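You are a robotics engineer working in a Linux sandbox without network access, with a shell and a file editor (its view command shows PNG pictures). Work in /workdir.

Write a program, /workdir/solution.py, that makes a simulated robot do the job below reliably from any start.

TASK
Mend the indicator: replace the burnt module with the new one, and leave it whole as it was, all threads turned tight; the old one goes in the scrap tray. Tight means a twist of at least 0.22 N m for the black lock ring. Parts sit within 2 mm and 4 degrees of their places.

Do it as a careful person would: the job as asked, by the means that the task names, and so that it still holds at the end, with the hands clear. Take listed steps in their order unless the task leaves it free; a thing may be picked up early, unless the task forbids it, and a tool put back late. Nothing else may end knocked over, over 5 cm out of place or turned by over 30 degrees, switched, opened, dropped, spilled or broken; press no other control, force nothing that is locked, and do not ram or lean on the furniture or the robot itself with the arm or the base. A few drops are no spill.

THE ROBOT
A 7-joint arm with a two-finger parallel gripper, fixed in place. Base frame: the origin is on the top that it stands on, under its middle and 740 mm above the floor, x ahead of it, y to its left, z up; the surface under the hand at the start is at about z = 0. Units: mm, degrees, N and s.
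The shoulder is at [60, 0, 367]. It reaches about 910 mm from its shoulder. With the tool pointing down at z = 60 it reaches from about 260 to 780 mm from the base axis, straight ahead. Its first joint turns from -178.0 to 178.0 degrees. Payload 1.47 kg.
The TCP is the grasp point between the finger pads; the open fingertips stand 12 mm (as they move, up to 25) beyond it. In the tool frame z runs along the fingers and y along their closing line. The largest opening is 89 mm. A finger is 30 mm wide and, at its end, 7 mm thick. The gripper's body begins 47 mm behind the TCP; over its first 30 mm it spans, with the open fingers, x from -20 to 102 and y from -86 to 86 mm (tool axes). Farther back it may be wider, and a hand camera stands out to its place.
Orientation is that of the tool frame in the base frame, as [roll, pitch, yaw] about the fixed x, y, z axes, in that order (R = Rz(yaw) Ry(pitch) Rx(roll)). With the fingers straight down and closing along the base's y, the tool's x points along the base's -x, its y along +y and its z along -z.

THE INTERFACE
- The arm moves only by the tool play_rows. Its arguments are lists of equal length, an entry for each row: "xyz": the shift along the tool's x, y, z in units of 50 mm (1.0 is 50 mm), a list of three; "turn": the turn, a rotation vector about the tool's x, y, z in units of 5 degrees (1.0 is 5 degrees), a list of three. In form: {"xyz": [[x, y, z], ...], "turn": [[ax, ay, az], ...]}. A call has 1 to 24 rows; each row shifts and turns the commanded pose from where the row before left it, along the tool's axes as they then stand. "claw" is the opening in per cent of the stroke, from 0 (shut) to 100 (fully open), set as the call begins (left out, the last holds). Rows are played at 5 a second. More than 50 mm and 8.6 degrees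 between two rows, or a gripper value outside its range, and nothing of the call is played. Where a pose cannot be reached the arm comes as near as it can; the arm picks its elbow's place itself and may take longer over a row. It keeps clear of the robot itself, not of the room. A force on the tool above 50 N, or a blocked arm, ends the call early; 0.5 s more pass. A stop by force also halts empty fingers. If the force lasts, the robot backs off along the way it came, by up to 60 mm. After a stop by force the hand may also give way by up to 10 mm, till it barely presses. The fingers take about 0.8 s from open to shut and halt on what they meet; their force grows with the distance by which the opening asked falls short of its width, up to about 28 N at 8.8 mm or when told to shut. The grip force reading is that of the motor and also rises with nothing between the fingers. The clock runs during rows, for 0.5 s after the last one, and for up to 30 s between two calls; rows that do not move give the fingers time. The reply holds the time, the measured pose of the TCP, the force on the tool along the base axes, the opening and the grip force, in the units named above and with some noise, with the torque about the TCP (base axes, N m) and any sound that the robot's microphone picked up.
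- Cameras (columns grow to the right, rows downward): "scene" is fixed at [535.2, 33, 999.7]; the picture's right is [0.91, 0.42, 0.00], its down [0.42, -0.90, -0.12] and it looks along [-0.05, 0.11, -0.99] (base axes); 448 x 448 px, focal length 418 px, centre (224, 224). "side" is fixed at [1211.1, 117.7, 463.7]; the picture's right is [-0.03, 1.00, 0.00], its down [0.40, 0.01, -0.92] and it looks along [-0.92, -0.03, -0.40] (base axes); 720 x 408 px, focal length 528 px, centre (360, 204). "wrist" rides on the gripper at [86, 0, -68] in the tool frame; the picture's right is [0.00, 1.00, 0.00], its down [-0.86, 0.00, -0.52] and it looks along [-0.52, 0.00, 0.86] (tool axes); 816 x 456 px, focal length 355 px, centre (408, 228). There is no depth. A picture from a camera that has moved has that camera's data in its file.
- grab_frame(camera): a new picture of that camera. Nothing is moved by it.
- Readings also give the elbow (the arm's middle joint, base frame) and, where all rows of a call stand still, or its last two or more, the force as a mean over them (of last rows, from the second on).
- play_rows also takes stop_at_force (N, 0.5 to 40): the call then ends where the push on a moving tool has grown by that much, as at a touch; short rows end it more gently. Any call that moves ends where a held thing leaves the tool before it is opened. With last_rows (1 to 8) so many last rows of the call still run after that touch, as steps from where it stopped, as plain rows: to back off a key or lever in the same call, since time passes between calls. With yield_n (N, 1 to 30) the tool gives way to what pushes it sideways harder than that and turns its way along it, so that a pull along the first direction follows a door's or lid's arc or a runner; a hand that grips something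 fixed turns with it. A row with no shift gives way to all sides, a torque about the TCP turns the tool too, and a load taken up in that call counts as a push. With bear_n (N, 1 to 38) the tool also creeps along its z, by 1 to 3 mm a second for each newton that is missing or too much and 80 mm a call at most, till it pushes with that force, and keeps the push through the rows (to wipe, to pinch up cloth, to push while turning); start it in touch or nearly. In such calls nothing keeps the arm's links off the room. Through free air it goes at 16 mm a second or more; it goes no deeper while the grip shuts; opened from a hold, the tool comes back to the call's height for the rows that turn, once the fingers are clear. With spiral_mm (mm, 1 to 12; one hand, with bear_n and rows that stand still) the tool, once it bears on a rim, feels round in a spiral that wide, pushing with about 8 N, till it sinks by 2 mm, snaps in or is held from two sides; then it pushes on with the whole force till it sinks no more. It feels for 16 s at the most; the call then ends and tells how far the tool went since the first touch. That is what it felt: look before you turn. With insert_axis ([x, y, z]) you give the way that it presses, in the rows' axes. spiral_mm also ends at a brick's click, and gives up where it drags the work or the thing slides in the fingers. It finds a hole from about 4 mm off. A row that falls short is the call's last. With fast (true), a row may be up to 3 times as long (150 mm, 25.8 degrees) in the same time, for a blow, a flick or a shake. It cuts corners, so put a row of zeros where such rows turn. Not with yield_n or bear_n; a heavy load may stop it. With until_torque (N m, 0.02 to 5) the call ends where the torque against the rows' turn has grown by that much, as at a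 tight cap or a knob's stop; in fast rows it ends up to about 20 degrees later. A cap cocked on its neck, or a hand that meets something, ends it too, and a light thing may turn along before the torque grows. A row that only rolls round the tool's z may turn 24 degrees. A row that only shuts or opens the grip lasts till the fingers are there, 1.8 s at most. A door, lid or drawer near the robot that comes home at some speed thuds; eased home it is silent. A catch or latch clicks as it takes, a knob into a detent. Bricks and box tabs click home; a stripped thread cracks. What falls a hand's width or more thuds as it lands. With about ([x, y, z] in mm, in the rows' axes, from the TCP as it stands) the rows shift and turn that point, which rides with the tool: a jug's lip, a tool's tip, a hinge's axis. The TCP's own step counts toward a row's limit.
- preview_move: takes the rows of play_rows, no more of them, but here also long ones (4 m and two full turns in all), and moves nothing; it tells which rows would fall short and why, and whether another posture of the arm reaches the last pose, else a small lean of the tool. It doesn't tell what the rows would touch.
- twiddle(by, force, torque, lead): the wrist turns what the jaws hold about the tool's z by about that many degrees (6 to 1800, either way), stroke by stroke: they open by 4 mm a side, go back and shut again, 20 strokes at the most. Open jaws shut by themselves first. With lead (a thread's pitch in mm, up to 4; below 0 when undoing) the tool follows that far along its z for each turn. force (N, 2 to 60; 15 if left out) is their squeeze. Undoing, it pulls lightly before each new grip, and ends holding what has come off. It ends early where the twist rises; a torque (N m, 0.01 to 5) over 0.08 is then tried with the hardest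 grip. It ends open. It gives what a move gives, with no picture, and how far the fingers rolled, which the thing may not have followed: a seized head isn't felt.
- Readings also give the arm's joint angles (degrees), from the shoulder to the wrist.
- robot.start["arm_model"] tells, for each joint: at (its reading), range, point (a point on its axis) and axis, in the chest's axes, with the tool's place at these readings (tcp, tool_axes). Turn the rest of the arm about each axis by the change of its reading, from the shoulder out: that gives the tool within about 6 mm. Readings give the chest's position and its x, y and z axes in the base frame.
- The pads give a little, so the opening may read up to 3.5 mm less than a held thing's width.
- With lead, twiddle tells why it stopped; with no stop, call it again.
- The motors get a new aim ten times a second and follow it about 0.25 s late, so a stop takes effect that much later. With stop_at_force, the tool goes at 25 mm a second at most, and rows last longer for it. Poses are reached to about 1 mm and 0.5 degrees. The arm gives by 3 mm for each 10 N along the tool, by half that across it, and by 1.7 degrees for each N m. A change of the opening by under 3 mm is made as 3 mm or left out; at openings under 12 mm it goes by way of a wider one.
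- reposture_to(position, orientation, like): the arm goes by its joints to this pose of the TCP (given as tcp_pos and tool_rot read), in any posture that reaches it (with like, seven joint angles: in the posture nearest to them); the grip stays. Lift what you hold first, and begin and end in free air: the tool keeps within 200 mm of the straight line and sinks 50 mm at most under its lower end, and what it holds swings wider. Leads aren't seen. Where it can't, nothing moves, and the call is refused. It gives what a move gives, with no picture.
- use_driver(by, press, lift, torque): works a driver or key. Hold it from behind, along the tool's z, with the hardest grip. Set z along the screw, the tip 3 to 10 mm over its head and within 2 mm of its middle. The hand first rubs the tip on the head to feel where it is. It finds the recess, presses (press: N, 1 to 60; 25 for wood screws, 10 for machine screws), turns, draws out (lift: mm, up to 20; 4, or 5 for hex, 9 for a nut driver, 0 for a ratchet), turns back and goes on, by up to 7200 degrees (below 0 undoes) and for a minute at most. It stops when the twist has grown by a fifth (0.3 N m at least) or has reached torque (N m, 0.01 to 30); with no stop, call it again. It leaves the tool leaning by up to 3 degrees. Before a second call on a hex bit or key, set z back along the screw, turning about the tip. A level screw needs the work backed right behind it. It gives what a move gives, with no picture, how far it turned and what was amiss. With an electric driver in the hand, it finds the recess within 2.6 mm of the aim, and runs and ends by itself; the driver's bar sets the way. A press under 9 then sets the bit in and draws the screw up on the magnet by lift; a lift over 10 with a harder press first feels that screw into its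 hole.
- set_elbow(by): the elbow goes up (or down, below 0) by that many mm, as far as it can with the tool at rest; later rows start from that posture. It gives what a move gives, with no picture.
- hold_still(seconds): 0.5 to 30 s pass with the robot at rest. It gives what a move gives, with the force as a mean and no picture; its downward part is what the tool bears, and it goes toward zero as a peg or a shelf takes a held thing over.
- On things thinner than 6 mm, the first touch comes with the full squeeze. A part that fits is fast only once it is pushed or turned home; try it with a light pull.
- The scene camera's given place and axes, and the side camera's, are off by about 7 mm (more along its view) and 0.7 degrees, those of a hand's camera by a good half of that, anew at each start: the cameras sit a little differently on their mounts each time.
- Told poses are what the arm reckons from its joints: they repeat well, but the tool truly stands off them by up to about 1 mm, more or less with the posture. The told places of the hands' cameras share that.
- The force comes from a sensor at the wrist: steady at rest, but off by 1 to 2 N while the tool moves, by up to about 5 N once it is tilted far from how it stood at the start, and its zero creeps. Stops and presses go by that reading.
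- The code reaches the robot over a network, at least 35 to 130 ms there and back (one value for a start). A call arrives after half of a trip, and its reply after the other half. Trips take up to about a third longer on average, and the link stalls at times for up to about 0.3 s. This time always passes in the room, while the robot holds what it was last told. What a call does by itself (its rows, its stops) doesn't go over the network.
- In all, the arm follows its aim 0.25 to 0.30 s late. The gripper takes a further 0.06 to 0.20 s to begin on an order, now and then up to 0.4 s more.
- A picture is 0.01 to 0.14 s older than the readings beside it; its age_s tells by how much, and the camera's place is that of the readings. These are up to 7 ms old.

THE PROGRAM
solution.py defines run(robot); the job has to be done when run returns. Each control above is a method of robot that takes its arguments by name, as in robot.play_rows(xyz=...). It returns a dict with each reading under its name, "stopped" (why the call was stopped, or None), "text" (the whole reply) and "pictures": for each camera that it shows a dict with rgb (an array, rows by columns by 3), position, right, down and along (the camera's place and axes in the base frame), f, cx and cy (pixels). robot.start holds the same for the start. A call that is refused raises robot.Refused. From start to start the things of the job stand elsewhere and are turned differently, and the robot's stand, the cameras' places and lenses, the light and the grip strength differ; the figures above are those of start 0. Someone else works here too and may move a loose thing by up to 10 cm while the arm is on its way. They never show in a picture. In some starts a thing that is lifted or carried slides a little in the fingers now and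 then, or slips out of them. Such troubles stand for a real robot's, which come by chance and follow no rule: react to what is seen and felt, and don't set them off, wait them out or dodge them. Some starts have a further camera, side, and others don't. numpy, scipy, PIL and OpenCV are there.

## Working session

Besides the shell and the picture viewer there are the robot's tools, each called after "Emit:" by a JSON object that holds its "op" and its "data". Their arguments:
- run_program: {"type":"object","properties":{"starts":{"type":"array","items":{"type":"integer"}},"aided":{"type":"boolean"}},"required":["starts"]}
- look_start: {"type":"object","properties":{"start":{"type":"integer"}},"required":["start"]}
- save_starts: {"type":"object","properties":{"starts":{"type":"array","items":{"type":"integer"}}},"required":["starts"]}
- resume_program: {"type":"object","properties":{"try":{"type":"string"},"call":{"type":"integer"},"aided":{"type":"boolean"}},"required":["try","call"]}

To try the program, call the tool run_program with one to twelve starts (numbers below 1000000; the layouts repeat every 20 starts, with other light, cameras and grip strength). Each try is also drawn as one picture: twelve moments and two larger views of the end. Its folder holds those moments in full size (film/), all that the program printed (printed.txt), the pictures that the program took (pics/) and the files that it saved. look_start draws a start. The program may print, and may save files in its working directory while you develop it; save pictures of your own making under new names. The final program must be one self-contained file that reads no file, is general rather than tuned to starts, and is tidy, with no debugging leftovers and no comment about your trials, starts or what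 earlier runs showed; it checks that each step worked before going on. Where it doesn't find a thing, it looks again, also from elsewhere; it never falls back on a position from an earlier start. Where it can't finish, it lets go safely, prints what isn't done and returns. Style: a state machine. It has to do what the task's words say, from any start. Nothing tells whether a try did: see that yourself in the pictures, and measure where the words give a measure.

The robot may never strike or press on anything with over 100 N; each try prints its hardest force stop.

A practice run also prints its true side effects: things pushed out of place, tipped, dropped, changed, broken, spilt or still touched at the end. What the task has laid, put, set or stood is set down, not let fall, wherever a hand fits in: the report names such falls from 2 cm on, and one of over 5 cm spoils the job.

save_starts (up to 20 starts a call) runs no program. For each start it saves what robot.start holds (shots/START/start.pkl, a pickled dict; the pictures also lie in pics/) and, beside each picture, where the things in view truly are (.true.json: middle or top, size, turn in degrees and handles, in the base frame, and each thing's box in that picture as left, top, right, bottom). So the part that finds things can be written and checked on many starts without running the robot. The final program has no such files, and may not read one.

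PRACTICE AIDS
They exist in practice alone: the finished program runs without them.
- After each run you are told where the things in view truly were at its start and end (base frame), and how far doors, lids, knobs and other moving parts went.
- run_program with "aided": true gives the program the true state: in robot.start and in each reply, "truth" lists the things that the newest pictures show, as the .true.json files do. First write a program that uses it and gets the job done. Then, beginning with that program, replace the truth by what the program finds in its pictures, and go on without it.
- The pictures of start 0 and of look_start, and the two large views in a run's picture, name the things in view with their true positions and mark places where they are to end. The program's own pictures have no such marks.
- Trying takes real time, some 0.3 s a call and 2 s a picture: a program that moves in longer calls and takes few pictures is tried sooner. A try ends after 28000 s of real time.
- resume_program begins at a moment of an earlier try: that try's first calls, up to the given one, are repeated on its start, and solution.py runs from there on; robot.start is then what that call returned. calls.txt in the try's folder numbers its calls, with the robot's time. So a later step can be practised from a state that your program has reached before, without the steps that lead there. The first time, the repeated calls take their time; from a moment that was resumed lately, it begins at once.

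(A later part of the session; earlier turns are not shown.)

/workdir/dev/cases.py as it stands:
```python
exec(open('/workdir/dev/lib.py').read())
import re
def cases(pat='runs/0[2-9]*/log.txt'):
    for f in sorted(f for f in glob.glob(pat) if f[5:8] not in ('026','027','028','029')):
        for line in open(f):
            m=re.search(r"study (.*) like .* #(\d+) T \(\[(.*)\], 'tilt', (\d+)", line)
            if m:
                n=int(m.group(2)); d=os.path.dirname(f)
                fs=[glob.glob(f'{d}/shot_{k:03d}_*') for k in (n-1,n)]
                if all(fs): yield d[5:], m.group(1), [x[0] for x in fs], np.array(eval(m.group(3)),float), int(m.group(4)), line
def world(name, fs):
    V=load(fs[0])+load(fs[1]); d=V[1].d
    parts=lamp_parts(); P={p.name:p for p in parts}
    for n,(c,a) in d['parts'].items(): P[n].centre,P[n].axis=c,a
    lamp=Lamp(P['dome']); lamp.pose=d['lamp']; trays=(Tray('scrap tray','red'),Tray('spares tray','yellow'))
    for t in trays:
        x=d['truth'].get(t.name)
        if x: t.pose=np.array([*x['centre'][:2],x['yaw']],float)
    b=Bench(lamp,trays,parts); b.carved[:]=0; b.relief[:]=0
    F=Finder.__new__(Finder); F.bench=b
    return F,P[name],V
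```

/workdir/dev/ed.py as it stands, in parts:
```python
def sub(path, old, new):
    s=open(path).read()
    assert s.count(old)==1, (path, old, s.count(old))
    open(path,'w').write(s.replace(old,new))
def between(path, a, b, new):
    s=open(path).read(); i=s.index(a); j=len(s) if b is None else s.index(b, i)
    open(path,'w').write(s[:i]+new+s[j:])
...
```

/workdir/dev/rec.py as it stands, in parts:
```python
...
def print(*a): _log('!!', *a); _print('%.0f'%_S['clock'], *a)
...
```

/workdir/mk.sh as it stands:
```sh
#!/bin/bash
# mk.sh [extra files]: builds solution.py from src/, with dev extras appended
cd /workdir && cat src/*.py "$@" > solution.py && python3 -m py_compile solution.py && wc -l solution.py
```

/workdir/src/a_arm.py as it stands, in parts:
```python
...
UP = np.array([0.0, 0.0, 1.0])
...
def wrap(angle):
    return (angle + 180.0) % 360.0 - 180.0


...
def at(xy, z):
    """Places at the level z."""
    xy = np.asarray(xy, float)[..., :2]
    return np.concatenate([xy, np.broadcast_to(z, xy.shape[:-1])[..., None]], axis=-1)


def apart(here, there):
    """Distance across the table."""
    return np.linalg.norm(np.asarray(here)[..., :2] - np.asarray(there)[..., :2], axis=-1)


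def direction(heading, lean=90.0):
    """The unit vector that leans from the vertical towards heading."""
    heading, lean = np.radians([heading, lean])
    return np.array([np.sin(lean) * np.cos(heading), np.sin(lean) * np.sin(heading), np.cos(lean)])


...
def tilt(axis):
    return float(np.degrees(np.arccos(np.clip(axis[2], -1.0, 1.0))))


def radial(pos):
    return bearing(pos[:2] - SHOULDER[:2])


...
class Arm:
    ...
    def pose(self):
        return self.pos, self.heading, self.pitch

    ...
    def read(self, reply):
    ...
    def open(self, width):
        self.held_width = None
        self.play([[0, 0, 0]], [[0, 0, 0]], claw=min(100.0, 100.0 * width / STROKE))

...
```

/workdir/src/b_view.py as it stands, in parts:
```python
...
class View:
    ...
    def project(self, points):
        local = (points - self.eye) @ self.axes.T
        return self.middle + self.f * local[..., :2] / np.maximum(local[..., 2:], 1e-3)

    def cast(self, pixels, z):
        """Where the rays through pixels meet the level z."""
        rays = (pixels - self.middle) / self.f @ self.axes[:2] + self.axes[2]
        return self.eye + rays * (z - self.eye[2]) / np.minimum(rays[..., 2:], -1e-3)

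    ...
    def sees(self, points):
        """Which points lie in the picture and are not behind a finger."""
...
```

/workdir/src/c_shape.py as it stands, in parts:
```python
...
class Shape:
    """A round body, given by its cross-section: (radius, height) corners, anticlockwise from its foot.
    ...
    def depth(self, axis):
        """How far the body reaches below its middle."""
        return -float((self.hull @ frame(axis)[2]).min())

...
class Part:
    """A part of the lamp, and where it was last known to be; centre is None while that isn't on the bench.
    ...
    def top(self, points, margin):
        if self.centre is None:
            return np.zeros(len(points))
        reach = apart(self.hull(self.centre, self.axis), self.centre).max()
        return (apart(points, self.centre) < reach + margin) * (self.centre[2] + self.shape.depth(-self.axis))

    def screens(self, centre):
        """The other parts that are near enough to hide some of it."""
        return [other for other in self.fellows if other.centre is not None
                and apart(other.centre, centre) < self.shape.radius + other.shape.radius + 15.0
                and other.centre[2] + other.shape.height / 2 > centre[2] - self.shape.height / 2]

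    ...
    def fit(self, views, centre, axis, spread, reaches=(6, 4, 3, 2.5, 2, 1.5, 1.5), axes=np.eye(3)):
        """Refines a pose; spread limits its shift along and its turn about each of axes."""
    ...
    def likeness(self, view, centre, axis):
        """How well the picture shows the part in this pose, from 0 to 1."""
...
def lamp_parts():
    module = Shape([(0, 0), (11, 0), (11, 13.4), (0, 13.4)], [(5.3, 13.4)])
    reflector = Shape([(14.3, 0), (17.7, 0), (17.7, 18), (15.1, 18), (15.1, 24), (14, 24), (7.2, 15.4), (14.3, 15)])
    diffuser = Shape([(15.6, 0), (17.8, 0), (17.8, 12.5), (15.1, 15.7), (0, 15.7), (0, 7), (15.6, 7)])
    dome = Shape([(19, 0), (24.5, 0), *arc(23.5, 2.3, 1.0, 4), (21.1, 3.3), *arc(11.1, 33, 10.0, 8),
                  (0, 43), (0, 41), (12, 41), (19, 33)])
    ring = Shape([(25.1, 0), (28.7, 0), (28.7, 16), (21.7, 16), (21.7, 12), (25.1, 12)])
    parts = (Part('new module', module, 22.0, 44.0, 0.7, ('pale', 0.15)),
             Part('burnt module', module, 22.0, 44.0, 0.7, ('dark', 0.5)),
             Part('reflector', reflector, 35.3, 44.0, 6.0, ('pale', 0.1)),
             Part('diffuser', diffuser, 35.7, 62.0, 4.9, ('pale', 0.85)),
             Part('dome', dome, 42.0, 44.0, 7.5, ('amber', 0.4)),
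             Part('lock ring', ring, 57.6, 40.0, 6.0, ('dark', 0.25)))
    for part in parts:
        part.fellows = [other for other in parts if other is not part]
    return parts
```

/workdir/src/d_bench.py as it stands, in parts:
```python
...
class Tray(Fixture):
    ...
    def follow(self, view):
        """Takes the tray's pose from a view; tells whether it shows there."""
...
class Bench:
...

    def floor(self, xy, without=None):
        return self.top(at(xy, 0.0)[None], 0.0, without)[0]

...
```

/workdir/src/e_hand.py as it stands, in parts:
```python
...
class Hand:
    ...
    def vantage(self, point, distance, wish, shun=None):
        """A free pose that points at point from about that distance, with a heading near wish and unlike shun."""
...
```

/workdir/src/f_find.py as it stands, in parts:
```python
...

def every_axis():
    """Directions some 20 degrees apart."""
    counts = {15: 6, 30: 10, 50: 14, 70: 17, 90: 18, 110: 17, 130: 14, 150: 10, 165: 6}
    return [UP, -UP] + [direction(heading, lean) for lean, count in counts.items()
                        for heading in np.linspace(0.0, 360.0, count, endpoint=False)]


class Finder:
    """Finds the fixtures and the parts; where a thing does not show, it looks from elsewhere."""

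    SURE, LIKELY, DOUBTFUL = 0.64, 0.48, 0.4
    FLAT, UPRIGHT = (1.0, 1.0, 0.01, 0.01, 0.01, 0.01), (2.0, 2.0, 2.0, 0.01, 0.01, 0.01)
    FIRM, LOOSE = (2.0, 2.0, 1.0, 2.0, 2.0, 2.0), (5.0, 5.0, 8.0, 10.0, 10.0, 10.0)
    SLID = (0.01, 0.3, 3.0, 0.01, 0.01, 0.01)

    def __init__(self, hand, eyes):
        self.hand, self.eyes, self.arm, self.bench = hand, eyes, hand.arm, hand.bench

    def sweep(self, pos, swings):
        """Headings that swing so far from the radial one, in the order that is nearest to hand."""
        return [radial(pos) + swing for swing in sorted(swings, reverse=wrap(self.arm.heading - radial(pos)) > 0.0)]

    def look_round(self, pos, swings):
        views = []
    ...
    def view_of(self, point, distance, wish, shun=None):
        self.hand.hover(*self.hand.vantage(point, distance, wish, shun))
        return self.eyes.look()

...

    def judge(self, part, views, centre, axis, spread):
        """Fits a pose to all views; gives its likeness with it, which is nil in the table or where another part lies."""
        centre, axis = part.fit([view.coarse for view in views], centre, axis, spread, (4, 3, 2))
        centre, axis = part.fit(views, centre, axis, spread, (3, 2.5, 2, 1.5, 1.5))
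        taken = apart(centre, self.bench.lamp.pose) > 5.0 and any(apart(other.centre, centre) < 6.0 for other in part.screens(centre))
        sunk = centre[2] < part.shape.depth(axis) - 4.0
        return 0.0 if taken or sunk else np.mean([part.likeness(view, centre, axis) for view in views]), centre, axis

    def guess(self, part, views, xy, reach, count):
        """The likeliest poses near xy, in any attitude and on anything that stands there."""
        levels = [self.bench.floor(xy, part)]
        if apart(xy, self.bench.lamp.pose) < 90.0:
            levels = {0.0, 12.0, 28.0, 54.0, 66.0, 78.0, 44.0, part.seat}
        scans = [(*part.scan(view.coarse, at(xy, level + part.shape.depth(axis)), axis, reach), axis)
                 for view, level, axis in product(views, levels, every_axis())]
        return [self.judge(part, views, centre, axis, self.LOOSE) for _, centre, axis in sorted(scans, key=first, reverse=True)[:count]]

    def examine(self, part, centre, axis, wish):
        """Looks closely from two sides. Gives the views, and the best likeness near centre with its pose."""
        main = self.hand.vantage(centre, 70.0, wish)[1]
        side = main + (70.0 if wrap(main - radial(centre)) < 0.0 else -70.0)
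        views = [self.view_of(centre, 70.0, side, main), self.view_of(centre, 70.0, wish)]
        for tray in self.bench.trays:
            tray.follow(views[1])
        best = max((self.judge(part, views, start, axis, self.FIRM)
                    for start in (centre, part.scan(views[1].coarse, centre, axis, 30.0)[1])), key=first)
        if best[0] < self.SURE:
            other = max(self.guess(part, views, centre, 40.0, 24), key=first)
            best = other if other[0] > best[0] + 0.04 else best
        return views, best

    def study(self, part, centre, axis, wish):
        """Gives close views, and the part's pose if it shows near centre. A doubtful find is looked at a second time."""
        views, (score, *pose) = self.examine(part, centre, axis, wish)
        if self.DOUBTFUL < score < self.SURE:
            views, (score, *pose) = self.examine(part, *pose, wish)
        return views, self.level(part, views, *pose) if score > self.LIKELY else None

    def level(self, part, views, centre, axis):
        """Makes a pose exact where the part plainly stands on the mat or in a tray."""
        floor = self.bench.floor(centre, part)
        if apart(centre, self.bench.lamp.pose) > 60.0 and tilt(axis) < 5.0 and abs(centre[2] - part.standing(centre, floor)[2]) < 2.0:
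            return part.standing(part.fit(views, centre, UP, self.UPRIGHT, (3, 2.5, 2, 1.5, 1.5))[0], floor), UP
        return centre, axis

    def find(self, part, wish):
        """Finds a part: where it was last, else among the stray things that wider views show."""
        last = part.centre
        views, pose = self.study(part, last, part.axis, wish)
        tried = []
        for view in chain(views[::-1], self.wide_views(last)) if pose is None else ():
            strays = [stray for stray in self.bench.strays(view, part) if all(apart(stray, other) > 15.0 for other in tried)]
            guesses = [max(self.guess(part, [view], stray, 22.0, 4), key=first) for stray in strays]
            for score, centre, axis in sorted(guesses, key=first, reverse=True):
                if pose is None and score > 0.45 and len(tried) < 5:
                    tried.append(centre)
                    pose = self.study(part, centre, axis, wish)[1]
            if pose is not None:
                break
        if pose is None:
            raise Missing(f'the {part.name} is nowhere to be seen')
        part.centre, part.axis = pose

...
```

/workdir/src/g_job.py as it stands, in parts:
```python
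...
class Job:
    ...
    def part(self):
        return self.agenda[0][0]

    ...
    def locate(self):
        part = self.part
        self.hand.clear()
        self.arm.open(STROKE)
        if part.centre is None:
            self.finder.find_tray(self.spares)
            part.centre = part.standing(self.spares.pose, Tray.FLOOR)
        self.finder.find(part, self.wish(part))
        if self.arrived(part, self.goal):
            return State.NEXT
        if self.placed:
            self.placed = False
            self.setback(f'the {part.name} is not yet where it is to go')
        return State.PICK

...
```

```bash
cd /workdir && cat dev/ed.py && python3 - <<'EOF'
exec(open('dev/ed.py').read())
between(F, "def every_axis():", "class Finder:", '''def leaning_axes():
    """Directions some 20 degrees apart, all but the vertical ones."""
    counts = {15: 6, 30: 10, 50: 14, 70: 17, 90: 18, 110: 17, 130: 14, 150: 10, 165: 6}
    return [direction(heading, lean) for lean, count in counts.items() for heading in np.linspace(0.0, 360.0, count, endpoint=False)]


def likeliest(finds):
    """The best of some (likeness, centre, axis); a close call goes to one that is upright."""
    return max(finds, key=lambda find: find[0] + 0.04 * (tilt(find[2]) < 10.0))


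''')
between(F, "    def judge(self", "    def study(self", '''    def judge(self, part, views, centre, axis, spread):
        """Fits a pose to all views; gives its likeness with it, which is nil where another part lies.

        A pose that is sunk in the mat or a tray's floor, or floats just over it, is put on it."""
        centre, axis = part.fit([view.coarse for view in views], centre, axis, spread, (4, 3, 2))
        centre, axis = part.fit(views, centre, axis, spread, self.FINE)
        floor, foot = self.bench.floor(centre, part), centre[2] - part.shape.depth(axis)
        if foot < -2.0 or (floor <= Tray.FLOOR and 2.0 < abs(foot - floor) < 8.0):
            centre = views[-1].cast(views[-1].project(centre), centre[2] + floor - foot)
            centre, axis = part.fit(views, centre, axis, self.FLAT, self.FINE)
        taken = apart(centre, self.bench.lamp.pose) > 5.0 and any(apart(other.centre, centre) < 6.0 for other in part.screens(centre))
        return 0.0 if taken else np.mean([part.likeness(view, centre, axis) for view in views]), centre, axis

    def guess(self, part, views, xy, reach, count):
        """The likeliest pose near xy, on anything that stands there: on either end, or in one of count other attitudes."""
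        levels = [self.bench.floor(xy, part)]
        if apart(xy, self.bench.lamp.pose) < 90.0:
            levels = {0.0, 12.0, 28.0, 54.0, 66.0, 78.0, 44.0, part.seat}

        def scan(level, axis):
            found = [part.scan(view.coarse, at(xy, level + part.shape.depth(axis)), axis, reach) for view in views]
            return sum(map(first, found)), max(found, key=first)[1], axis

        standing = [scan(level, axis) for level, axis in product(levels, (UP, -UP))]
        leaning = sorted((scan(level, axis) for level, axis in product(levels, leaning_axes())), key=first, reverse=True)
        return likeliest(self.judge(part, views, centre, axis, self.LOOSE) for _, centre, axis in standing + leaning[:count])

    def identify(self, part, views, centre, axis):
        """The likeliest pose near a known one, with either end up."""
        starts = centre, part.scan(views[-1].coarse, centre, axis, 30.0)[1]
        best = likeliest(self.judge(part, views, start, way, self.FIRM) for start, way in product(starts, (axis, -axis)))
        if best[0] < self.SURE:
            other = self.guess(part, views, centre, 40.0, 24)
            best = other if other[0] > best[0] + 0.04 else best
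        return best

    def examine(self, part, centre, axis, wish):
        """Looks closely from two sides. Gives the views, and the best likeness near centre with its pose."""
        main = self.hand.vantage(centre, 70.0, wish)[1]
        side = main + (70.0 if wrap(main - radial(centre)) < 0.0 else -70.0)
        views = [self.view_of(centre, 70.0, side, main), self.view_of(centre, 70.0, wish)]
        for tray in self.bench.trays:
            tray.follow(views[1])
        return views, self.identify(part, views, centre, axis)

''')
sub(F, "self.UPRIGHT, (3, 2.5, 2, 1.5, 1.5))", "self.UPRIGHT, self.FINE)")
sub(F, "    SLID = (0.01, 0.3, 3.0, 0.01, 0.01, 0.01)\n", "    SLID = (0.01, 0.3, 3.0, 0.01, 0.01, 0.01)\n    FINE = (3, 2.5, 2, 1.5, 1.5)\n")
sub(F, "guesses = [max(self.guess(part, [view], stray, 22.0, 4), key=first) for stray in strays]", "guesses = [self.guess(part, [view], stray, 22.0, 4) for stray in strays]")
sub(C, "    module = Shape([(0, 0), (11, 0), (11, 13.4), (0, 13.4)], [(5.3, 13.4)])\n", "    module = [(0, 0), (11, 0), (11, 13.4), (0, 13.4)]\n")
sub(C, "Part('new module', module,", "Part('new module', Shape(module, [(5.3, 13.4)]),")
sub(C, "Part('burnt module', module,", "Part('burnt module', Shape(module),")
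EOF
./mk.sh dev/rec.py
cat > dev/t_id.py <<'EOF'
exec(open('/workdir/dev/cases.py').read())
k=int(sys.argv[1]); mode=sys.argv[2]; rng=np.random.default_rng(k); out=[]
for i,(run,name,fs,c,t,line) in enumerate(cases()):
    if i%2!=k: continue
    F,p,V=world(name,fs)
    if not all(v.sees(c) for v in V): continue
    lamp=apart(c,F.bench.lamp.pose)<10
    t0=time.time()
    if mode=='near': r=F.identify(p,V,c+at(rng.normal(0,1,2),0),UP)
    elif mode=='wild':
        if lamp and i%8>1: continue
        ax=direction(rng.uniform(0,360),rng.uniform(0,180)); r=F.identify(p,V,at(c+at(rng.normal(0,8,2),0),c[2]),ax)
    elif mode=='single':
        if lamp: continue
        r=F.guess(p,V[:1],c+at(rng.normal(0,6,2),0),22.0,4)
    bad=np.linalg.norm(r[1]-c)>(2.2 if mode!='single' else 8) or abs(tilt(r[2])-t)>6
    out.append(bad)
    if bad: print(run,name,'lamp' if lamp else 'mat',os.path.basename(fs[1])[5:8],'%.2f'%r[0],r[1]-c,'tilt %.0f true %d'%(tilt(r[2]),t),'%.1fs'%(time.time()-t0),flush=True)
print(mode,sum(out),'of',len(out))
EOF
for m in near wild single; do (OMP_NUM_THREADS=1 python3 dev/t_id.py 0 $m & OMP_NUM_THREADS=1 python3 dev/t_id.py 1 $m; wait); done
```

```text
def sub(path, old, new):
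    s=open(path).read()
    assert s.count(old)==1, (path, old, s.count(old))
    open(path,'w').write(s.replace(old,new))
def between(path, a, b, new):
    s=open(path).read(); i=s.index(a); j=len(s) if b is None else s.index(b, i)
    open(path,'w').write(s[:i]+new+s[j:])
A,B,C,D,E,F,G=('src/'+n+'.py' for n in 'a_arm b_view c_shape d_bench e_hand f_find g_job'.split())
1570 solution.py
030_start33 diffuser mat 098 0.84 [-1.2   0.5   3.16] tilt 4 true 180 0.2s
near 0 of 158
near 1 of 158
025_start100 diffuser mat 040 0.64 [-1.99 -0.94  0.68] tilt 9 true 0 0.2s
025_start107 new module lamp 032 0.89 [-0.28 -0.82  0.49] tilt 8 true 0 0.2s
025_start110 diffuser lamp 044 0.59 [ 1.21  0.57 -0.55] tilt 13 true 0 7.7s
025_start117 new module lamp 032 0.93 [-0.12  0.63  0.5 ] tilt 6 true 0 0.2s
025_start41 lock ring lamp 060 0.49 [-1.18  0.04 -0.31] tilt 38 true 0 14.4s
030_start20 new module mat 028 0.65 [ 1.75 -1.05  1.03] tilt 12 true 0 0.2s
030_start20 reflector mat 034 0.70 [ 0.97 -0.23  2.15] tilt 7 true 0 0.3s
030_start32 lock ring lamp 062 0.33 [-1.99  3.81 -8.84] tilt 3 true 0 15.1s
030_start33 diffuser mat 098 0.84 [-1.2   0.5   3.16] tilt 4 true 180 1.9s
030_start27 lock ring lamp 056 0.26 [ 2.12 -4.07 12.82] tilt 2 true 0 17.9s
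030_start33 diffuser mat 106 0.76 [ 0.3  -0.31  3.48] tilt 10 true 180 0.3s
030_start45 new module mat 028 0.84 [-0.23  0.04 -0.2 ] tilt 7 true 0 0.2s
030_start45 diffuser lamp 048 0.62 [ 1.38 -0.16 -0.17] tilt 13 true 0 7.0s
030_start68 lock ring lamp 056 0.45 [-17.18   0.93 -20.87] tilt 49 true 0 14.2s
wild 10 of 87
wild 4 of 104
030_start27 new module mat 028 0.93 [0.07 1.37 4.  ] tilt 28 true 0 0.2s
030_start45 new module mat 028 0.95 [-0.27 -0.22  2.84] tilt 161 true 0 0.2s
single 1 of 64
030_start64 new module mat 028 0.88 [ 0.48 -1.36  4.09] tilt 152 true 0 0.2s
030_start64 diffuser mat 040 0.84 [ 3.02 -2.25  3.8 ] tilt 14 true 0 0.5s
single 3 of 81
```

```bash
cd /workdir && python3 - <<'EOF'
exec(open('dev/ed.py').read())
between(F, "    def judge(self", "    def guess(self", '''    def judge(self, part, views, centre, axis, spread):
        """Fits a pose to all views; gives its likeness with it, which is nil where another part lies.

        With nothing near to prop it up, a part neither leans a little nor floats a little; and it is never sunk in the table."""
        centre, axis = part.fit([view.coarse for view in views], centre, axis, spread, (4, 3, 2))
        floor = self.bench.floor(centre, part, part.shape.radius + 2.0)
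        free = floor <= Tray.FLOOR
        if free and abs(axis[2]) > 0.85:
            axis, spread = np.sign(axis[2]) * UP, np.minimum(spread, self.UPRIGHT)
        centre, axis = part.fit(views, centre, axis, spread, self.FINE)
        gap = centre[2] - part.shape.depth(axis) - floor * free
        if gap < -2.0 or (free and 2.0 < gap < 8.0):
            centre, axis = part.fit(views, views[-1].cast(views[-1].project(centre), centre[2] - gap), axis, self.FLAT, self.FINE)
        taken = apart(centre, self.bench.lamp.pose) > 5.0 and any(apart(other.centre, centre) < 6.0 for other in part.screens(centre))
        return 0.0 if taken else np.mean([part.likeness(view, centre, axis) for view in views]), centre, axis

''')
between(F, "        if best[0] < self.SURE:\n            other", "    def examine(self", '''        if best[0] > self.SURE and tilt(best[2]) < 5.0:
            return best
        return likeliest([best, self.guess(part, views, centre, 40.0, 24)])

''')
sub(D, '''    def floor(self, xy, without=None):
        return self.top(at(xy, 0.0)[None], 0.0, without)[0]''', '''    def floor(self, xy, without=None, margin=0.0):
        return self.top(at(xy, 0.0)[None], margin, without)[0]''')
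EOF
./mk.sh dev/rec.py
for m in near wild single; do (OMP_NUM_THREADS=1 python3 dev/t_id.py 0 $m & OMP_NUM_THREADS=1 python3 dev/t_id.py 1 $m; wait); done
```

```text
1572 solution.py
near 0 of 158
near 0 of 158
025_start110 diffuser lamp 044 0.59 [ 1.21  0.57 -0.55] tilt 13 true 0 5.8s
025_start117 new module lamp 032 0.93 [-0.12  0.63  0.5 ] tilt 6 true 0 2.9s
025_start41 lock ring lamp 060 0.49 [-1.18  0.04 -0.31] tilt 38 true 0 14.5s
030_start32 lock ring lamp 062 0.33 [-1.99  3.81 -8.84] tilt 3 true 0 17.6s
030_start33 diffuser mat 128 0.68 [-0.84 -1.14  1.14] tilt 0 true 180 0.2s
030_start27 lock ring lamp 056 0.26 [ 2.12 -4.07 12.82] tilt 2 true 0 16.2s
030_start45 diffuser lamp 048 0.62 [ 1.38 -0.16 -0.17] tilt 13 true 0 6.6s
030_start68 lock ring lamp 056 0.45 [-17.18   0.93 -20.87] tilt 49 true 0 16.5s
wild 6 of 87
wild 2 of 104
single 0 of 64
single 0 of 81
```

```bash
cd /workdir && python3 - <<'EOF'
exec(open('dev/ed.py').read())
sub(F, "if best[0] > self.SURE and tilt(best[2]) < 5.0:", "if best[0] > self.SURE and max(tilt(axis), tilt(best[2])) < 5.0:")
sub(G, "is not yet where it is to go", "has to be taken again")
EOF
./mk.sh && rm -rf old/src6 && cp -r src old/src6
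```

```text
1495 solution.py
```

Emit:
{"op": "run_program", "data": {"starts": [200,201,203,205,207,209,211,213,214,216,217,219]}}

```text
start 200: the program ran to its end; ended at 671 s after 414 calls; force stops 0; side effects: none; picture: runs/031_start200/film.png
truly, at the start (base frame, mm): new module middle [682.0, 67.0, 11.0], turned -154.0 degrees; amber dome middle [450.0, 70.0, 65.0], turned 180.0 degrees; black lock ring middle [450.0, 70.0, 43.0], turned 180.0 degrees; scrap top [230.0, -20.0, 4.0], turned 180.0 degrees; leaflet middle [405.0, -258.0, 133.0], turned 172.0 degrees; scrap tray middle [230.0, -20.0, 10.0], turned 180.0 degrees; spares tray middle [682.0, 67.0, 10.0], turned -154.0 degrees
truly, at the end (base frame, mm): new module middle [450.0, 70.0, 51.0], turned -150.0 degrees; amber dome middle [450.0, 70.0, 65.0], turned 105.0 degrees; black lock ring middle [450.0, 70.0, 43.0], turned 157.0 degrees; burnt module middle [254.0, -21.0, 11.0], turned 162.0 degrees; scrap top [230.0, -20.0, 4.0], turned 180.0 degrees; spares tray middle [682.0, 67.0, 10.0], turned -154.0 degrees; scrap tray middle [230.0, -20.0, 10.0], turned 180.0 degrees; leaflet middle [405.0, -258.0, 133.0], turned 172.0 degrees
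the indicator is mended

start 201: the program ran to its end; ended at 633 s after 403 calls; force stops 0; side effects: none; picture: runs/031_start201/film.png
truly, at the start (base frame, mm): new module middle [191.0, -401.0, 11.0], turned 5.0 degrees; amber dome middle [400.0, -370.0, 65.0], turned 0.0 degrees; black lock ring middle [400.0, -370.0, 43.0], turned 0.0 degrees; scrap top [620.0, -280.0, 4.0], turned 0.0 degrees; leaflet middle [402.0, -104.0, 133.0], turned 1.0 degrees
truly, at the end (base frame, mm): new module middle [400.0, -370.0, 51.0], turned 30.0 degrees; amber dome middle [400.0, -370.0, 65.0], turned 0.0 degrees; black lock ring middle [400.0, -370.0, 43.0], turned -26.0 degrees; burnt module middle [623.0, -280.0, 11.0], turned 20.0 degrees; scrap top [620.0, -280.0, 4.0], turned 0.0 degrees; leaflet middle [402.0, -104.0, 133.0], turned 1.0 degrees; spares tray middle [191.0, -401.0, 10.0], turned 5.0 degrees; scrap tray middle [620.0, -280.0, 10.0], turned 0.0 degrees
the indicator is mended

start 203: the program ran to its end; ended at 656 s after 424 calls; force stops 0; side effects: none; picture: runs/031_start203/film.png
truly, at the start (base frame, mm): new module middle [732.0, 13.0, 11.0], turned -179.0 degrees; amber dome middle [550.0, 70.0, 65.0], turned 180.0 degrees; black lock ring middle [550.0, 70.0, 43.0], turned 180.0 degrees; scrap top [330.0, -20.0, 4.0], turned 180.0 degrees; leaflet middle [441.0, -255.0, 133.0], turned -175.0 degrees; scrap tray middle [330.0, -20.0, 10.0], turned 180.0 degrees; spares tray middle [732.0, 13.0, 10.0], turned -179.0 degrees
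truly, at the end (base frame, mm): new module middle [551.0, 70.0, 51.0], turned -172.0 degrees; amber dome middle [550.0, 70.0, 65.0], turned 179.0 degrees; black lock ring middle [550.0, 70.0, 43.0], turned 155.0 degrees; burnt module middle [330.0, -20.0, 11.0], turned 168.0 degrees; scrap top [330.0, -20.0, 4.0], turned 180.0 degrees; spares tray middle [732.0, 13.0, 10.0], turned -179.0 degrees; scrap tray middle [330.0, -20.0, 10.0], turned 180.0 degrees; leaflet middle [441.0, -255.0, 133.0], turned -175.0 degrees
the indicator is mended

start 205: the program ran to its end; ended at 695 s after 447 calls; force stops 0; side effects: none; picture: runs/031_start205/film.png
truly, at the start (base frame, mm): new module middle [782.0, 29.0, 11.0], turned 167.0 degrees; amber dome middle [550.0, 70.0, 65.0], turned 180.0 degrees; black lock ring middle [550.0, 70.0, 43.0], turned 180.0 degrees; scrap top [330.0, -20.0, 4.0], turned 180.0 degrees; leaflet middle [534.0, -216.0, 133.0], turned 173.0 degrees; scrap tray middle [330.0, -20.0, 10.0], turned 180.0 degrees
truly, at the end (base frame, mm): new module middle [551.0, 70.0, 51.0], turned 174.0 degrees; amber dome middle [550.0, 69.0, 65.0], turned 180.0 degrees; black lock ring middle [550.0, 70.0, 43.0], turned 153.0 degrees; burnt module middle [332.0, -19.0, 11.0], turned -132.0 degrees; scrap top [330.0, -20.0, 4.0], turned 180.0 degrees; leaflet middle [534.0, -216.0, 133.0], turned 173.0 degrees; spares tray middle [782.0, 29.0, 10.0], turned 167.0 degrees; scrap tray middle [330.0, -20.0, 10.0], turned 180.0 degrees
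the new module has to be taken again
the indicator is mended

start 207: the program ran to its end; ended at 666 s after 427 calls; force stops 0; side effects: none; picture: runs/031_start207/film.png
truly, at the start (base frame, mm): new module middle [692.0, 61.0, 11.0], turned -172.0 degrees; amber dome middle [500.0, 120.0, 65.0], turned 180.0 degrees; black lock ring middle [500.0, 120.0, 43.0], turned 180.0 degrees; scrap top [280.0, 30.0, 4.0], turned 180.0 degrees; leaflet middle [487.0, -167.0, 133.0], turned -174.0 degrees; scrap tray middle [280.0, 30.0, 10.0], turned 180.0 degrees; spares tray middle [692.0, 61.0, 10.0], turned -172.0 degrees
truly, at the end (base frame, mm): new module middle [500.0, 119.0, 51.0], turned -162.0 degrees; amber dome middle [500.0, 120.0, 65.0], turned 180.0 degrees; black lock ring middle [500.0, 120.0, 43.0], turned 136.0 degrees; burnt module middle [301.0, 29.0, 11.0], turned 172.0 degrees; scrap top [280.0, 30.0, 4.0], turned 180.0 degrees; spares tray middle [692.0, 61.0, 10.0], turned -172.0 degrees; leaflet middle [487.0, -167.0, 133.0], turned -174.0 degrees; scrap tray middle [280.0, 30.0, 10.0], turned 180.0 degrees
the indicator is mended

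start 209: the program ran to its end; ended at 617 s after 405 calls; force stops 0; side effects: none; picture: runs/031_start209/film.png
truly, at the start (base frame, mm): new module middle [323.0, 640.0, 11.0], turned -112.0 degrees; amber dome middle [280.0, 450.0, 65.0], turned -90.0 degrees; black lock ring middle [280.0, 450.0, 43.0], turned -90.0 degrees; scrap top [370.0, 230.0, 4.0], turned -90.0 degrees
truly, at the end (base frame, mm): new module middle [280.0, 449.0, 51.0], turned -117.0 degrees; amber dome middle [280.0, 450.0, 65.0], turned -90.0 degrees; black lock ring middle [280.0, 450.0, 43.0], turned -113.0 degrees; burnt module middle [369.0, 230.0, 11.0], turned -57.0 degrees; scrap top [370.0, 230.0, 4.0], turned -90.0 degrees; spares tray middle [323.0, 640.0, 10.0], turned -112.0 degrees; leaflet middle [558.0, 441.0, 133.0], turned -90.0 degrees; scrap tray middle [370.0, 230.0, 10.0], turned -90.0 degrees
the indicator is mended

start 211: the program ran to its end; ended at 692 s after 415 calls; force stops 0; side effects: none; picture: runs/031_start211/film.png
truly, at the start (base frame, mm): new module middle [626.0, -100.0, 11.0], turned 155.0 degrees; amber dome middle [450.0, -30.0, 65.0], turned 180.0 degrees; black lock ring middle [450.0, -30.0, 43.0], turned 180.0 degrees; scrap top [230.0, -120.0, 4.0], turned 180.0 degrees
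truly, at the end (base frame, mm): new module middle [450.0, -30.0, 51.0], turned 161.0 degrees; amber dome middle [450.0, -30.0, 65.0], turned -180.0 degrees; black lock ring middle [450.0, -30.0, 43.0], turned 151.0 degrees; burnt module middle [230.0, -119.0, 11.0], turned -179.0 degrees; scrap top [230.0, -120.0, 4.0], turned 180.0 degrees; spares tray middle [626.0, -100.0, 10.0], turned 155.0 degrees; leaflet middle [475.0, -316.0, 133.0], turned -176.0 degrees; scrap tray middle [230.0, -120.0, 10.0], turned 180.0 degrees
park: it slipped out of the fingers
the indicator is mended

start 213: the program ran to its end; ended at 751 s after 449 calls; force stops 0; side effects: none; picture: runs/031_start213/film.png
truly, at the start (base frame, mm): new module middle [669.0, -339.0, 11.0], turned 178.0 degrees; amber dome middle [500.0, -230.0, 65.0], turned -180.0 degrees; black lock ring middle [500.0, -230.0, 43.0], turned -180.0 degrees; scrap top [280.0, -320.0, 4.0], turned -180.0 degrees; scrap tray middle [280.0, -320.0, 10.0], turned -180.0 degrees
truly, at the end (base frame, mm): new module middle [500.0, -230.0, 51.0], turned 149.0 degrees; amber dome middle [501.0, -230.0, 65.0], turned -177.0 degrees; black lock ring middle [500.0, -230.0, 43.0], turned 156.0 degrees; burnt module middle [282.0, -320.0, 11.0], turned 152.0 degrees; scrap top [280.0, -320.0, 4.0], turned -180.0 degrees; spares tray middle [669.0, -339.0, 10.0], turned 178.0 degrees; scrap tray middle [280.0, -320.0, 10.0], turned -180.0 degrees; leaflet middle [551.0, -551.0, 133.0], turned -175.0 degrees
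the new module has to be taken again
the indicator is mended

start 214: the program ran to its end; ended at 738 s after 433 calls; force stops 0; side effects: none; picture: runs/031_start214/film.png
truly, at the start (base frame, mm): new module middle [643.0, -61.0, 11.0], turned -158.0 degrees; amber dome middle [450.0, -80.0, 65.0], turned 180.0 degrees; black lock ring middle [450.0, -80.0, 43.0], turned 180.0 degrees; scrap top [230.0, -170.0, 4.0], turned 180.0 degrees; scrap tray middle [230.0, -170.0, 10.0], turned 180.0 degrees
truly, at the end (base frame, mm): new module middle [451.0, -80.0, 51.0], turned -162.0 degrees; amber dome middle [450.0, -80.0, 65.0], turned 179.0 degrees; black lock ring middle [450.0, -80.0, 43.0], turned 156.0 degrees; burnt module middle [228.0, -170.0, 11.0], turned 146.0 degrees; scrap top [230.0, -170.0, 4.0], turned 180.0 degrees; spares tray middle [643.0, -61.0, 10.0], turned -158.0 degrees; leaflet middle [558.0, -364.0, 133.0], turned -172.0 degrees; scrap tray middle [230.0, -170.0, 10.0], turned 180.0 degrees
the indicator is mended

start 216: the program ran to its end; ended at 709 s after 443 calls; force stops 0; side effects: none; picture: runs/031_start216/film.png
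truly, at the start (base frame, mm): new module middle [758.0, -45.0, 11.0], turned -162.0 degrees; amber dome middle [550.0, 20.0, 65.0], turned 180.0 degrees; black lock ring middle [550.0, 20.0, 43.0], turned 180.0 degrees; scrap top [330.0, -70.0, 4.0], turned 180.0 degrees; leaflet middle [484.0, -268.0, 133.0], turned -176.0 degrees; scrap tray middle [330.0, -70.0, 10.0], turned 180.0 degrees
truly, at the end (base frame, mm): new module middle [551.0, 20.0, 51.0], turned -156.0 degrees; amber dome middle [550.0, 20.0, 65.0], turned 174.0 degrees; black lock ring middle [550.0, 20.0, 43.0], turned 156.0 degrees; burnt module middle [328.0, -69.0, 11.0], turned -167.0 degrees; scrap top [330.0, -70.0, 4.0], turned 180.0 degrees; spares tray middle [758.0, -45.0, 10.0], turned -162.0 degrees; leaflet middle [484.0, -268.0, 133.0], turned -176.0 degrees; scrap tray middle [330.0, -70.0, 10.0], turned 180.0 degrees
the new module has to be taken again
the indicator is mended

start 217: the program ran to its end; ended at 698 s after 458 calls; force stops 0; side effects: none; picture: runs/031_start217/film.png
truly, at the start (base frame, mm): new module middle [547.0, -84.0, 11.0], turned -178.0 degrees; amber dome middle [400.0, 20.0, 65.0], turned 180.0 degrees; black lock ring middle [400.0, 20.0, 43.0], turned 180.0 degrees; scrap top [180.0, -70.0, 4.0], turned 180.0 degrees; spares tray middle [547.0, -84.0, 10.0], turned -178.0 degrees; leaflet middle [333.0, -274.0, 133.0], turned -177.0 degrees; scrap tray middle [180.0, -70.0, 10.0], turned 180.0 degrees
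truly, at the end (base frame, mm): new module middle [400.0, 19.0, 51.0], turned 165.0 degrees; amber dome middle [400.0, 19.0, 65.0], turned 179.0 degrees; black lock ring middle [400.0, 20.0, 43.0], turned 155.0 degrees; burnt module middle [198.0, -72.0, 11.0], turned 174.0 degrees; scrap top [180.0, -70.0, 4.0], turned 180.0 degrees; spares tray middle [547.0, -84.0, 10.0], turned -178.0 degrees; leaflet middle [333.0, -274.0, 133.0], turned -177.0 degrees; scrap tray middle [180.0, -70.0, 10.0], turned 180.0 degrees
seat: it slipped out of the fingers
the indicator is mended

start 219: the program ran to its end; ended at 705 s after 436 calls; force stops 0; side effects: none; picture: runs/031_start219/film.png
truly, at the start (base frame, mm): new module middle [503.0, -206.0, 11.0], turned -172.0 degrees; amber dome middle [350.0, -80.0, 65.0], turned 180.0 degrees; black lock ring middle [350.0, -80.0, 43.0], turned 180.0 degrees; scrap top [130.0, -170.0, 4.0], turned 180.0 degrees; spares tray middle [503.0, -206.0, 10.0], turned -172.0 degrees; leaflet middle [238.0, -423.0, 133.0], turned -177.0 degrees; scrap tray middle [130.0, -170.0, 10.0], turned 180.0 degrees
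truly, at the end (base frame, mm): new module middle [350.0, -80.0, 51.0], turned -163.0 degrees; amber dome middle [351.0, -80.0, 65.0], turned 180.0 degrees; black lock ring middle [350.0, -80.0, 43.0], turned 152.0 degrees; burnt module middle [151.0, -173.0, 11.0], turned -175.0 degrees; scrap top [130.0, -170.0, 4.0], turned 180.0 degrees; spares tray middle [503.0, -206.0, 10.0], turned -172.0 degrees; scrap tray middle [130.0, -170.0, 10.0], turned 180.0 degrees; leaflet middle [238.0, -423.0, 133.0], turned -177.0 degrees
the indicator is mended
```

```bash
cd /workdir; grep -h -B2 " tight " runs/030_*/log.txt | cut -c1-330; tail -32 runs/031_start207/calls.txt | tr '\n' ';'
```

```text
 599.7   turn (160.0, 10.0) {'until_torque': 0.15} False by 160.0 [550.  119.4  60.2] [-1.6, -0.1, 2.9] Tz 0.05 w 56.8
 610.6   turn (160.0, 10.0) {'until_torque': 0.15} True by 100.9 [550.2 119.6  58.8] [0.8, 0.1, -0.3] Tz -0.46 w 57.2
 614.6   tight (0.44,) True [0.45, 0.35, 0.52, 0.32, 0.7] from ([550.0, 120.0, 43.0], 'tilt', 0, 'yaw', 160.0) to ([550.0, 120.0, 43.0], 'tilt', 0, 'yaw', 156.0)
--
 614.6   turn (160.0, 10.0) {'until_torque': 0.15} False by 160.0 [450.1  70.2  57.7] [-0.7, 2.0, -0.2] Tz 0.06 w 57.1
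 625.7   turn (160.0, 10.0) {'until_torque': 0.15} True by 99.5 [450.4  69.9  58.7] [-1.0, 0.1, 1.3] Tz -0.44 w 56.8
 630.1   tight (0.44,) True [0.2, 0.5, 0.43, 0.58, 0.73] from ([450.0, 70.0, 43.0], 'tilt', 0, 'yaw', 159.0) to ([450.0, 70.0, 43.0], 'tilt', 0, 'yaw', 155.0)
--
 657.8   turn (160.0, 10.0) {'until_torque': 0.15} False by 160.2 [499.7 120.7  58.7] [-4.3, -0.4, 3.4] Tz 0.05 w 57.3
 671.7   turn (160.0, 10.0) {'until_torque': 0.15} True by 99.8 [500.6 120.1  58.5] [1.2, -0.1, 0.0] Tz -0.01 w 57.0
 679.3   tight (0.44,) True [-0.08, 0.16, 0.1, 0.13, 0.51, 0.39, 0.71, 0.81] from ([500.0, 120.0, 43.0], 'tilt', 0, 'yaw', 165.0) to ([500.0, 120.0, 43.0], 'tilt', 0, 'yaw', 156.0)
--
 698.6   turn (160.0, 10.0) {'until_torque': 0.15} False by 160.2 [ 516.2 -120.    58.4] [-1.9, 1.0, 2.5] Tz 0.02 w 57.6
 714.0   turn (160.0, 10.0) {'until_torque': 0.15} True by 100.5 [ 516.7 -120.5   58.3] [1.1, 0.4, -0.2] Tz -0.56 w 56.8
 717.7   tight (0.44,) True [0.06, 0.67, 0.86, 0.68] from ([516.0, -120.0, 43.0], 'tilt', 0, 'yaw', -70.0) to ([516.0, -120.0, 43.0], 'tilt', 0, 'yaw', -72.0)
--
 664.5   turn (160.0, 10.0) {'until_torque': 0.15} False by 160.2 [550.   69.6  59.4] [-1.3, 0.1, 3.6] Tz 0.04 w 57.6
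 675.5   turn (160.0, 10.0) {'until_torque': 0.15} True by 100.3 [550.6  69.6  58.2] [1.8, 0.4, 0.8] Tz -0.72 w 56.8
 678.0   tight (0.44,) True [0.35, 0.65, 0.81] from ([550.0, 70.0, 43.0], 'tilt', 0, 'yaw', 156.0) to ([550.0, 70.0, 43.0], 'tilt', 0, 'yaw', 155.0)
--
 606.0   turn (160.0, 10.0) {'until_torque': 0.15} False by 159.9 [ 400.2 -369.7   60.2] [0.2, 1.0, 2.6] Tz 0.03 w 57.1
 620.2   turn (160.0, 10.0) {'until_torque': 0.15} True by 104.1 [ 400.4 -370.    59.5] [0.9, -0.4, 0.1] Tz -0.13 w 56.8
 627.5   tight (0.44,) True [0.1, -0.13, 0.37, -0.14, 0.52, 0.59, 0.66, 0.42] from ([400.0, -370.0, 43.0], 'tilt', 0, 'yaw', -15.0) to ([400.0, -370.0, 43.0], 'tilt', 0, 'yaw', -24.0)
--
 656.6   turn (160.0, 10.0) {'until_torque': 0.15} False by 160.3 [449.4 -29.7  59.5] [-2.5, 1.3, 3.3] Tz 0.02 w 57.3
 668.3   turn (160.0, 10.0) {'until_torque': 0.15} True by 102.6 [450.2 -30.6  58.5] [0.1, -0.1, -0.2] Tz -0.37 w 56.8
 671.9   tight (0.44,) True [0.28, 0.5, 0.37, 0.66] from ([450.0, -30.0, 43.0], 'tilt', 0, 'yaw', 164.0) to ([450.0, -30.0, 43.0], 'tilt', 0, 'yaw', 161.0)
--
 628.8   turn (160.0, 10.0) {'until_torque': 0.15} False by 160.4 [500.1  19.3  58.5] [-1.8, 1.2, 3.1] Tz 0.06 w 58.0
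 640.9   turn (160.0, 10.0) {'until_torque': 0.15} True by 104.1 [500.9  18.9  58.4] [0.4, 1.3, 0.4] Tz -0.3 w 57.1
 643.5   tight (0.44,) True [0.56, 0.62, 0.85] from ([500.0, 20.0, 43.0], 'tilt', 0, 'yaw', 150.0) to ([500.0, 20.0, 43.0], 'tilt', 0, 'yaw', 149.0)
--
 584.9   turn (160.0, 10.0) {'until_torque': 0.15} False by 160.4 [450.   69.9  59.3] [-2.3, 0.4, 2.8] Tz 0.04 w 57.2
 595.9   turn (160.0, 10.0) {'until_torque': 0.15} True by 99.5 [449.9  70.   60.2] [-1.3, -0.1, 0.0] Tz -0.29 w 56.8
 599.1   tight (0.44,) True [0.39, 0.55, 0.63, 0.7] from ([450.0, 70.0, 43.0], 'tilt', 0, 'yaw', 159.0) to ([450.0, 70.0, 43.0], 'tilt', 0, 'yaw', 156.0)
--
 630.6   turn (160.0, 10.0) {'until_torque': 0.15} False by 159.8 [449.8 280.3  59.6] [-1.1, 2.5, 1.4] Tz 0.02 w 56.9
 645.7   turn (160.0, 10.0) {'until_torque': 0.15} True by 104.2 [451.1 280.4  59.6] [0.8, 0.7, 0.1] Tz -0.2 w 56.9
 653.0   tight (0.44,) True [0.26, -0.05, 0.04, 0.08, 0.56, 0.54, 0.32, 0.73] from ([450.0, 280.0, 43.0], 'tilt', 0, 'yaw', -22.0) to ([450.0, 280.0, 43.0], 'tilt', 0, 'yaw', -30.0)
--
 620.4   turn (160.0, 10.0) {'until_torque': 0.15} False by 160.2 [500.1  69.5  59.3] [-1.6, -0.5, 3.1] Tz 0.05 w 57.6
 634.5   turn (160.0, 10.0) {'until_torque': 0.15} True by 98.8 [501.1  69.4  58.8] [1.7, 2.2, 0.1] Tz -0.36 w 56.9
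 637.7   tight (0.44,) True [0.48, 0.52, 0.7, 0.8] from ([500.0, 70.0, 43.0], 'tilt', 0, 'yaw', 159.0) to ([500.0, 70.0, 43.0], 'tilt', 0, 'yaw', 156.0)
396 619.5 s play_rows;397 621.2 s play_rows;398 625.4 s play_rows;399 627.1 s play_rows;400 632.5 s play_rows;401 633.5 s play_rows;402 634.5 s play_rows;403 635.5 s play_rows;404 636.6 s play_rows;405 638.3 s play_rows;406 641.7 s play_rows;407 642.5 s play_rows;408 643.3 s play_rows;409 644.1 s play_rows;410 645.0 s play_rows;411 645.8 s play_rows;412 647.0 s play_rows;413 648.0 s play_rows;414 649.5 s play_rows;415 650.6 s hold_still;416 650.7 s grab_frame;417 653.6 s play_rows;418 654.7 s hold_still;419 654.8 s grab_frame;420 658.0 s play_rows;421 659.1 s hold_still;422 659.2 s grab_frame;423 662.1 s play_rows;424 663.2 s hold_still;425 663.3 s grab_frame;426 664.5 s play_rows;427 666.2 s play_rows;
```

View /workdir/runs/031_start207/film.png

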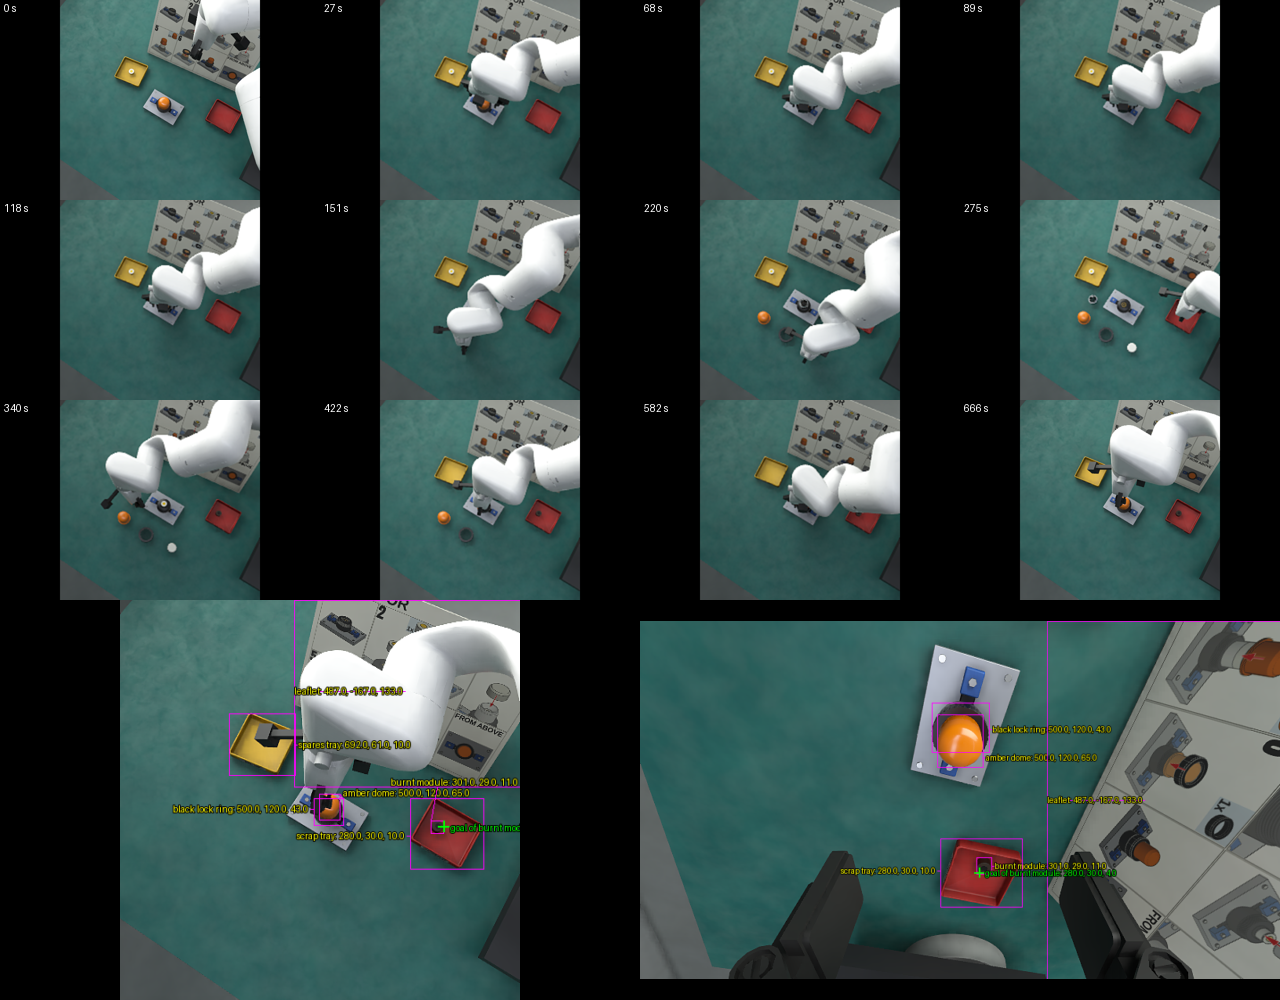

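```bash
cd /workdir && grep -H -A4 "!! scrap" runs/0*/log.txt | cut -c1-230; echo; grep -h "!! " runs/0{25,29,30}*/log.txt | grep -v start33 | cut -c10- | sort | uniq -c | sort -rn; grep -l "scrap: it slipped" runs/*/printed.txt
```

```text
     51  pick: the fingers do not get at it
     32  the indicator is mended
     14  park: it does not land where it should
     12  the diffuser does not go into its seat
      7  park: it slipped out of the fingers
      5  the new module is not yet where it is to go
      4  not done: the lock ring is not seen to be home and tight
      4  not done: seat the lock ring
      4  not done: seat the dome
      2  the reflector with the diffuser is not yet where it is to go
      2  the lock ring does not go into its seat
      2  seat: it slipped out of the fingers
      2  not done: seat the reflector with the diffuser
      2  not done: seat the reflector
      2  not done: seat the diffuser
      2  not done: park the diffuser
      1  the dome does not go into its seat
      1  the diffuser is not yet where it is to go
      1  not done: seat the new module
      1  not done: scrap the burnt module
      1  not done: park the reflector
```

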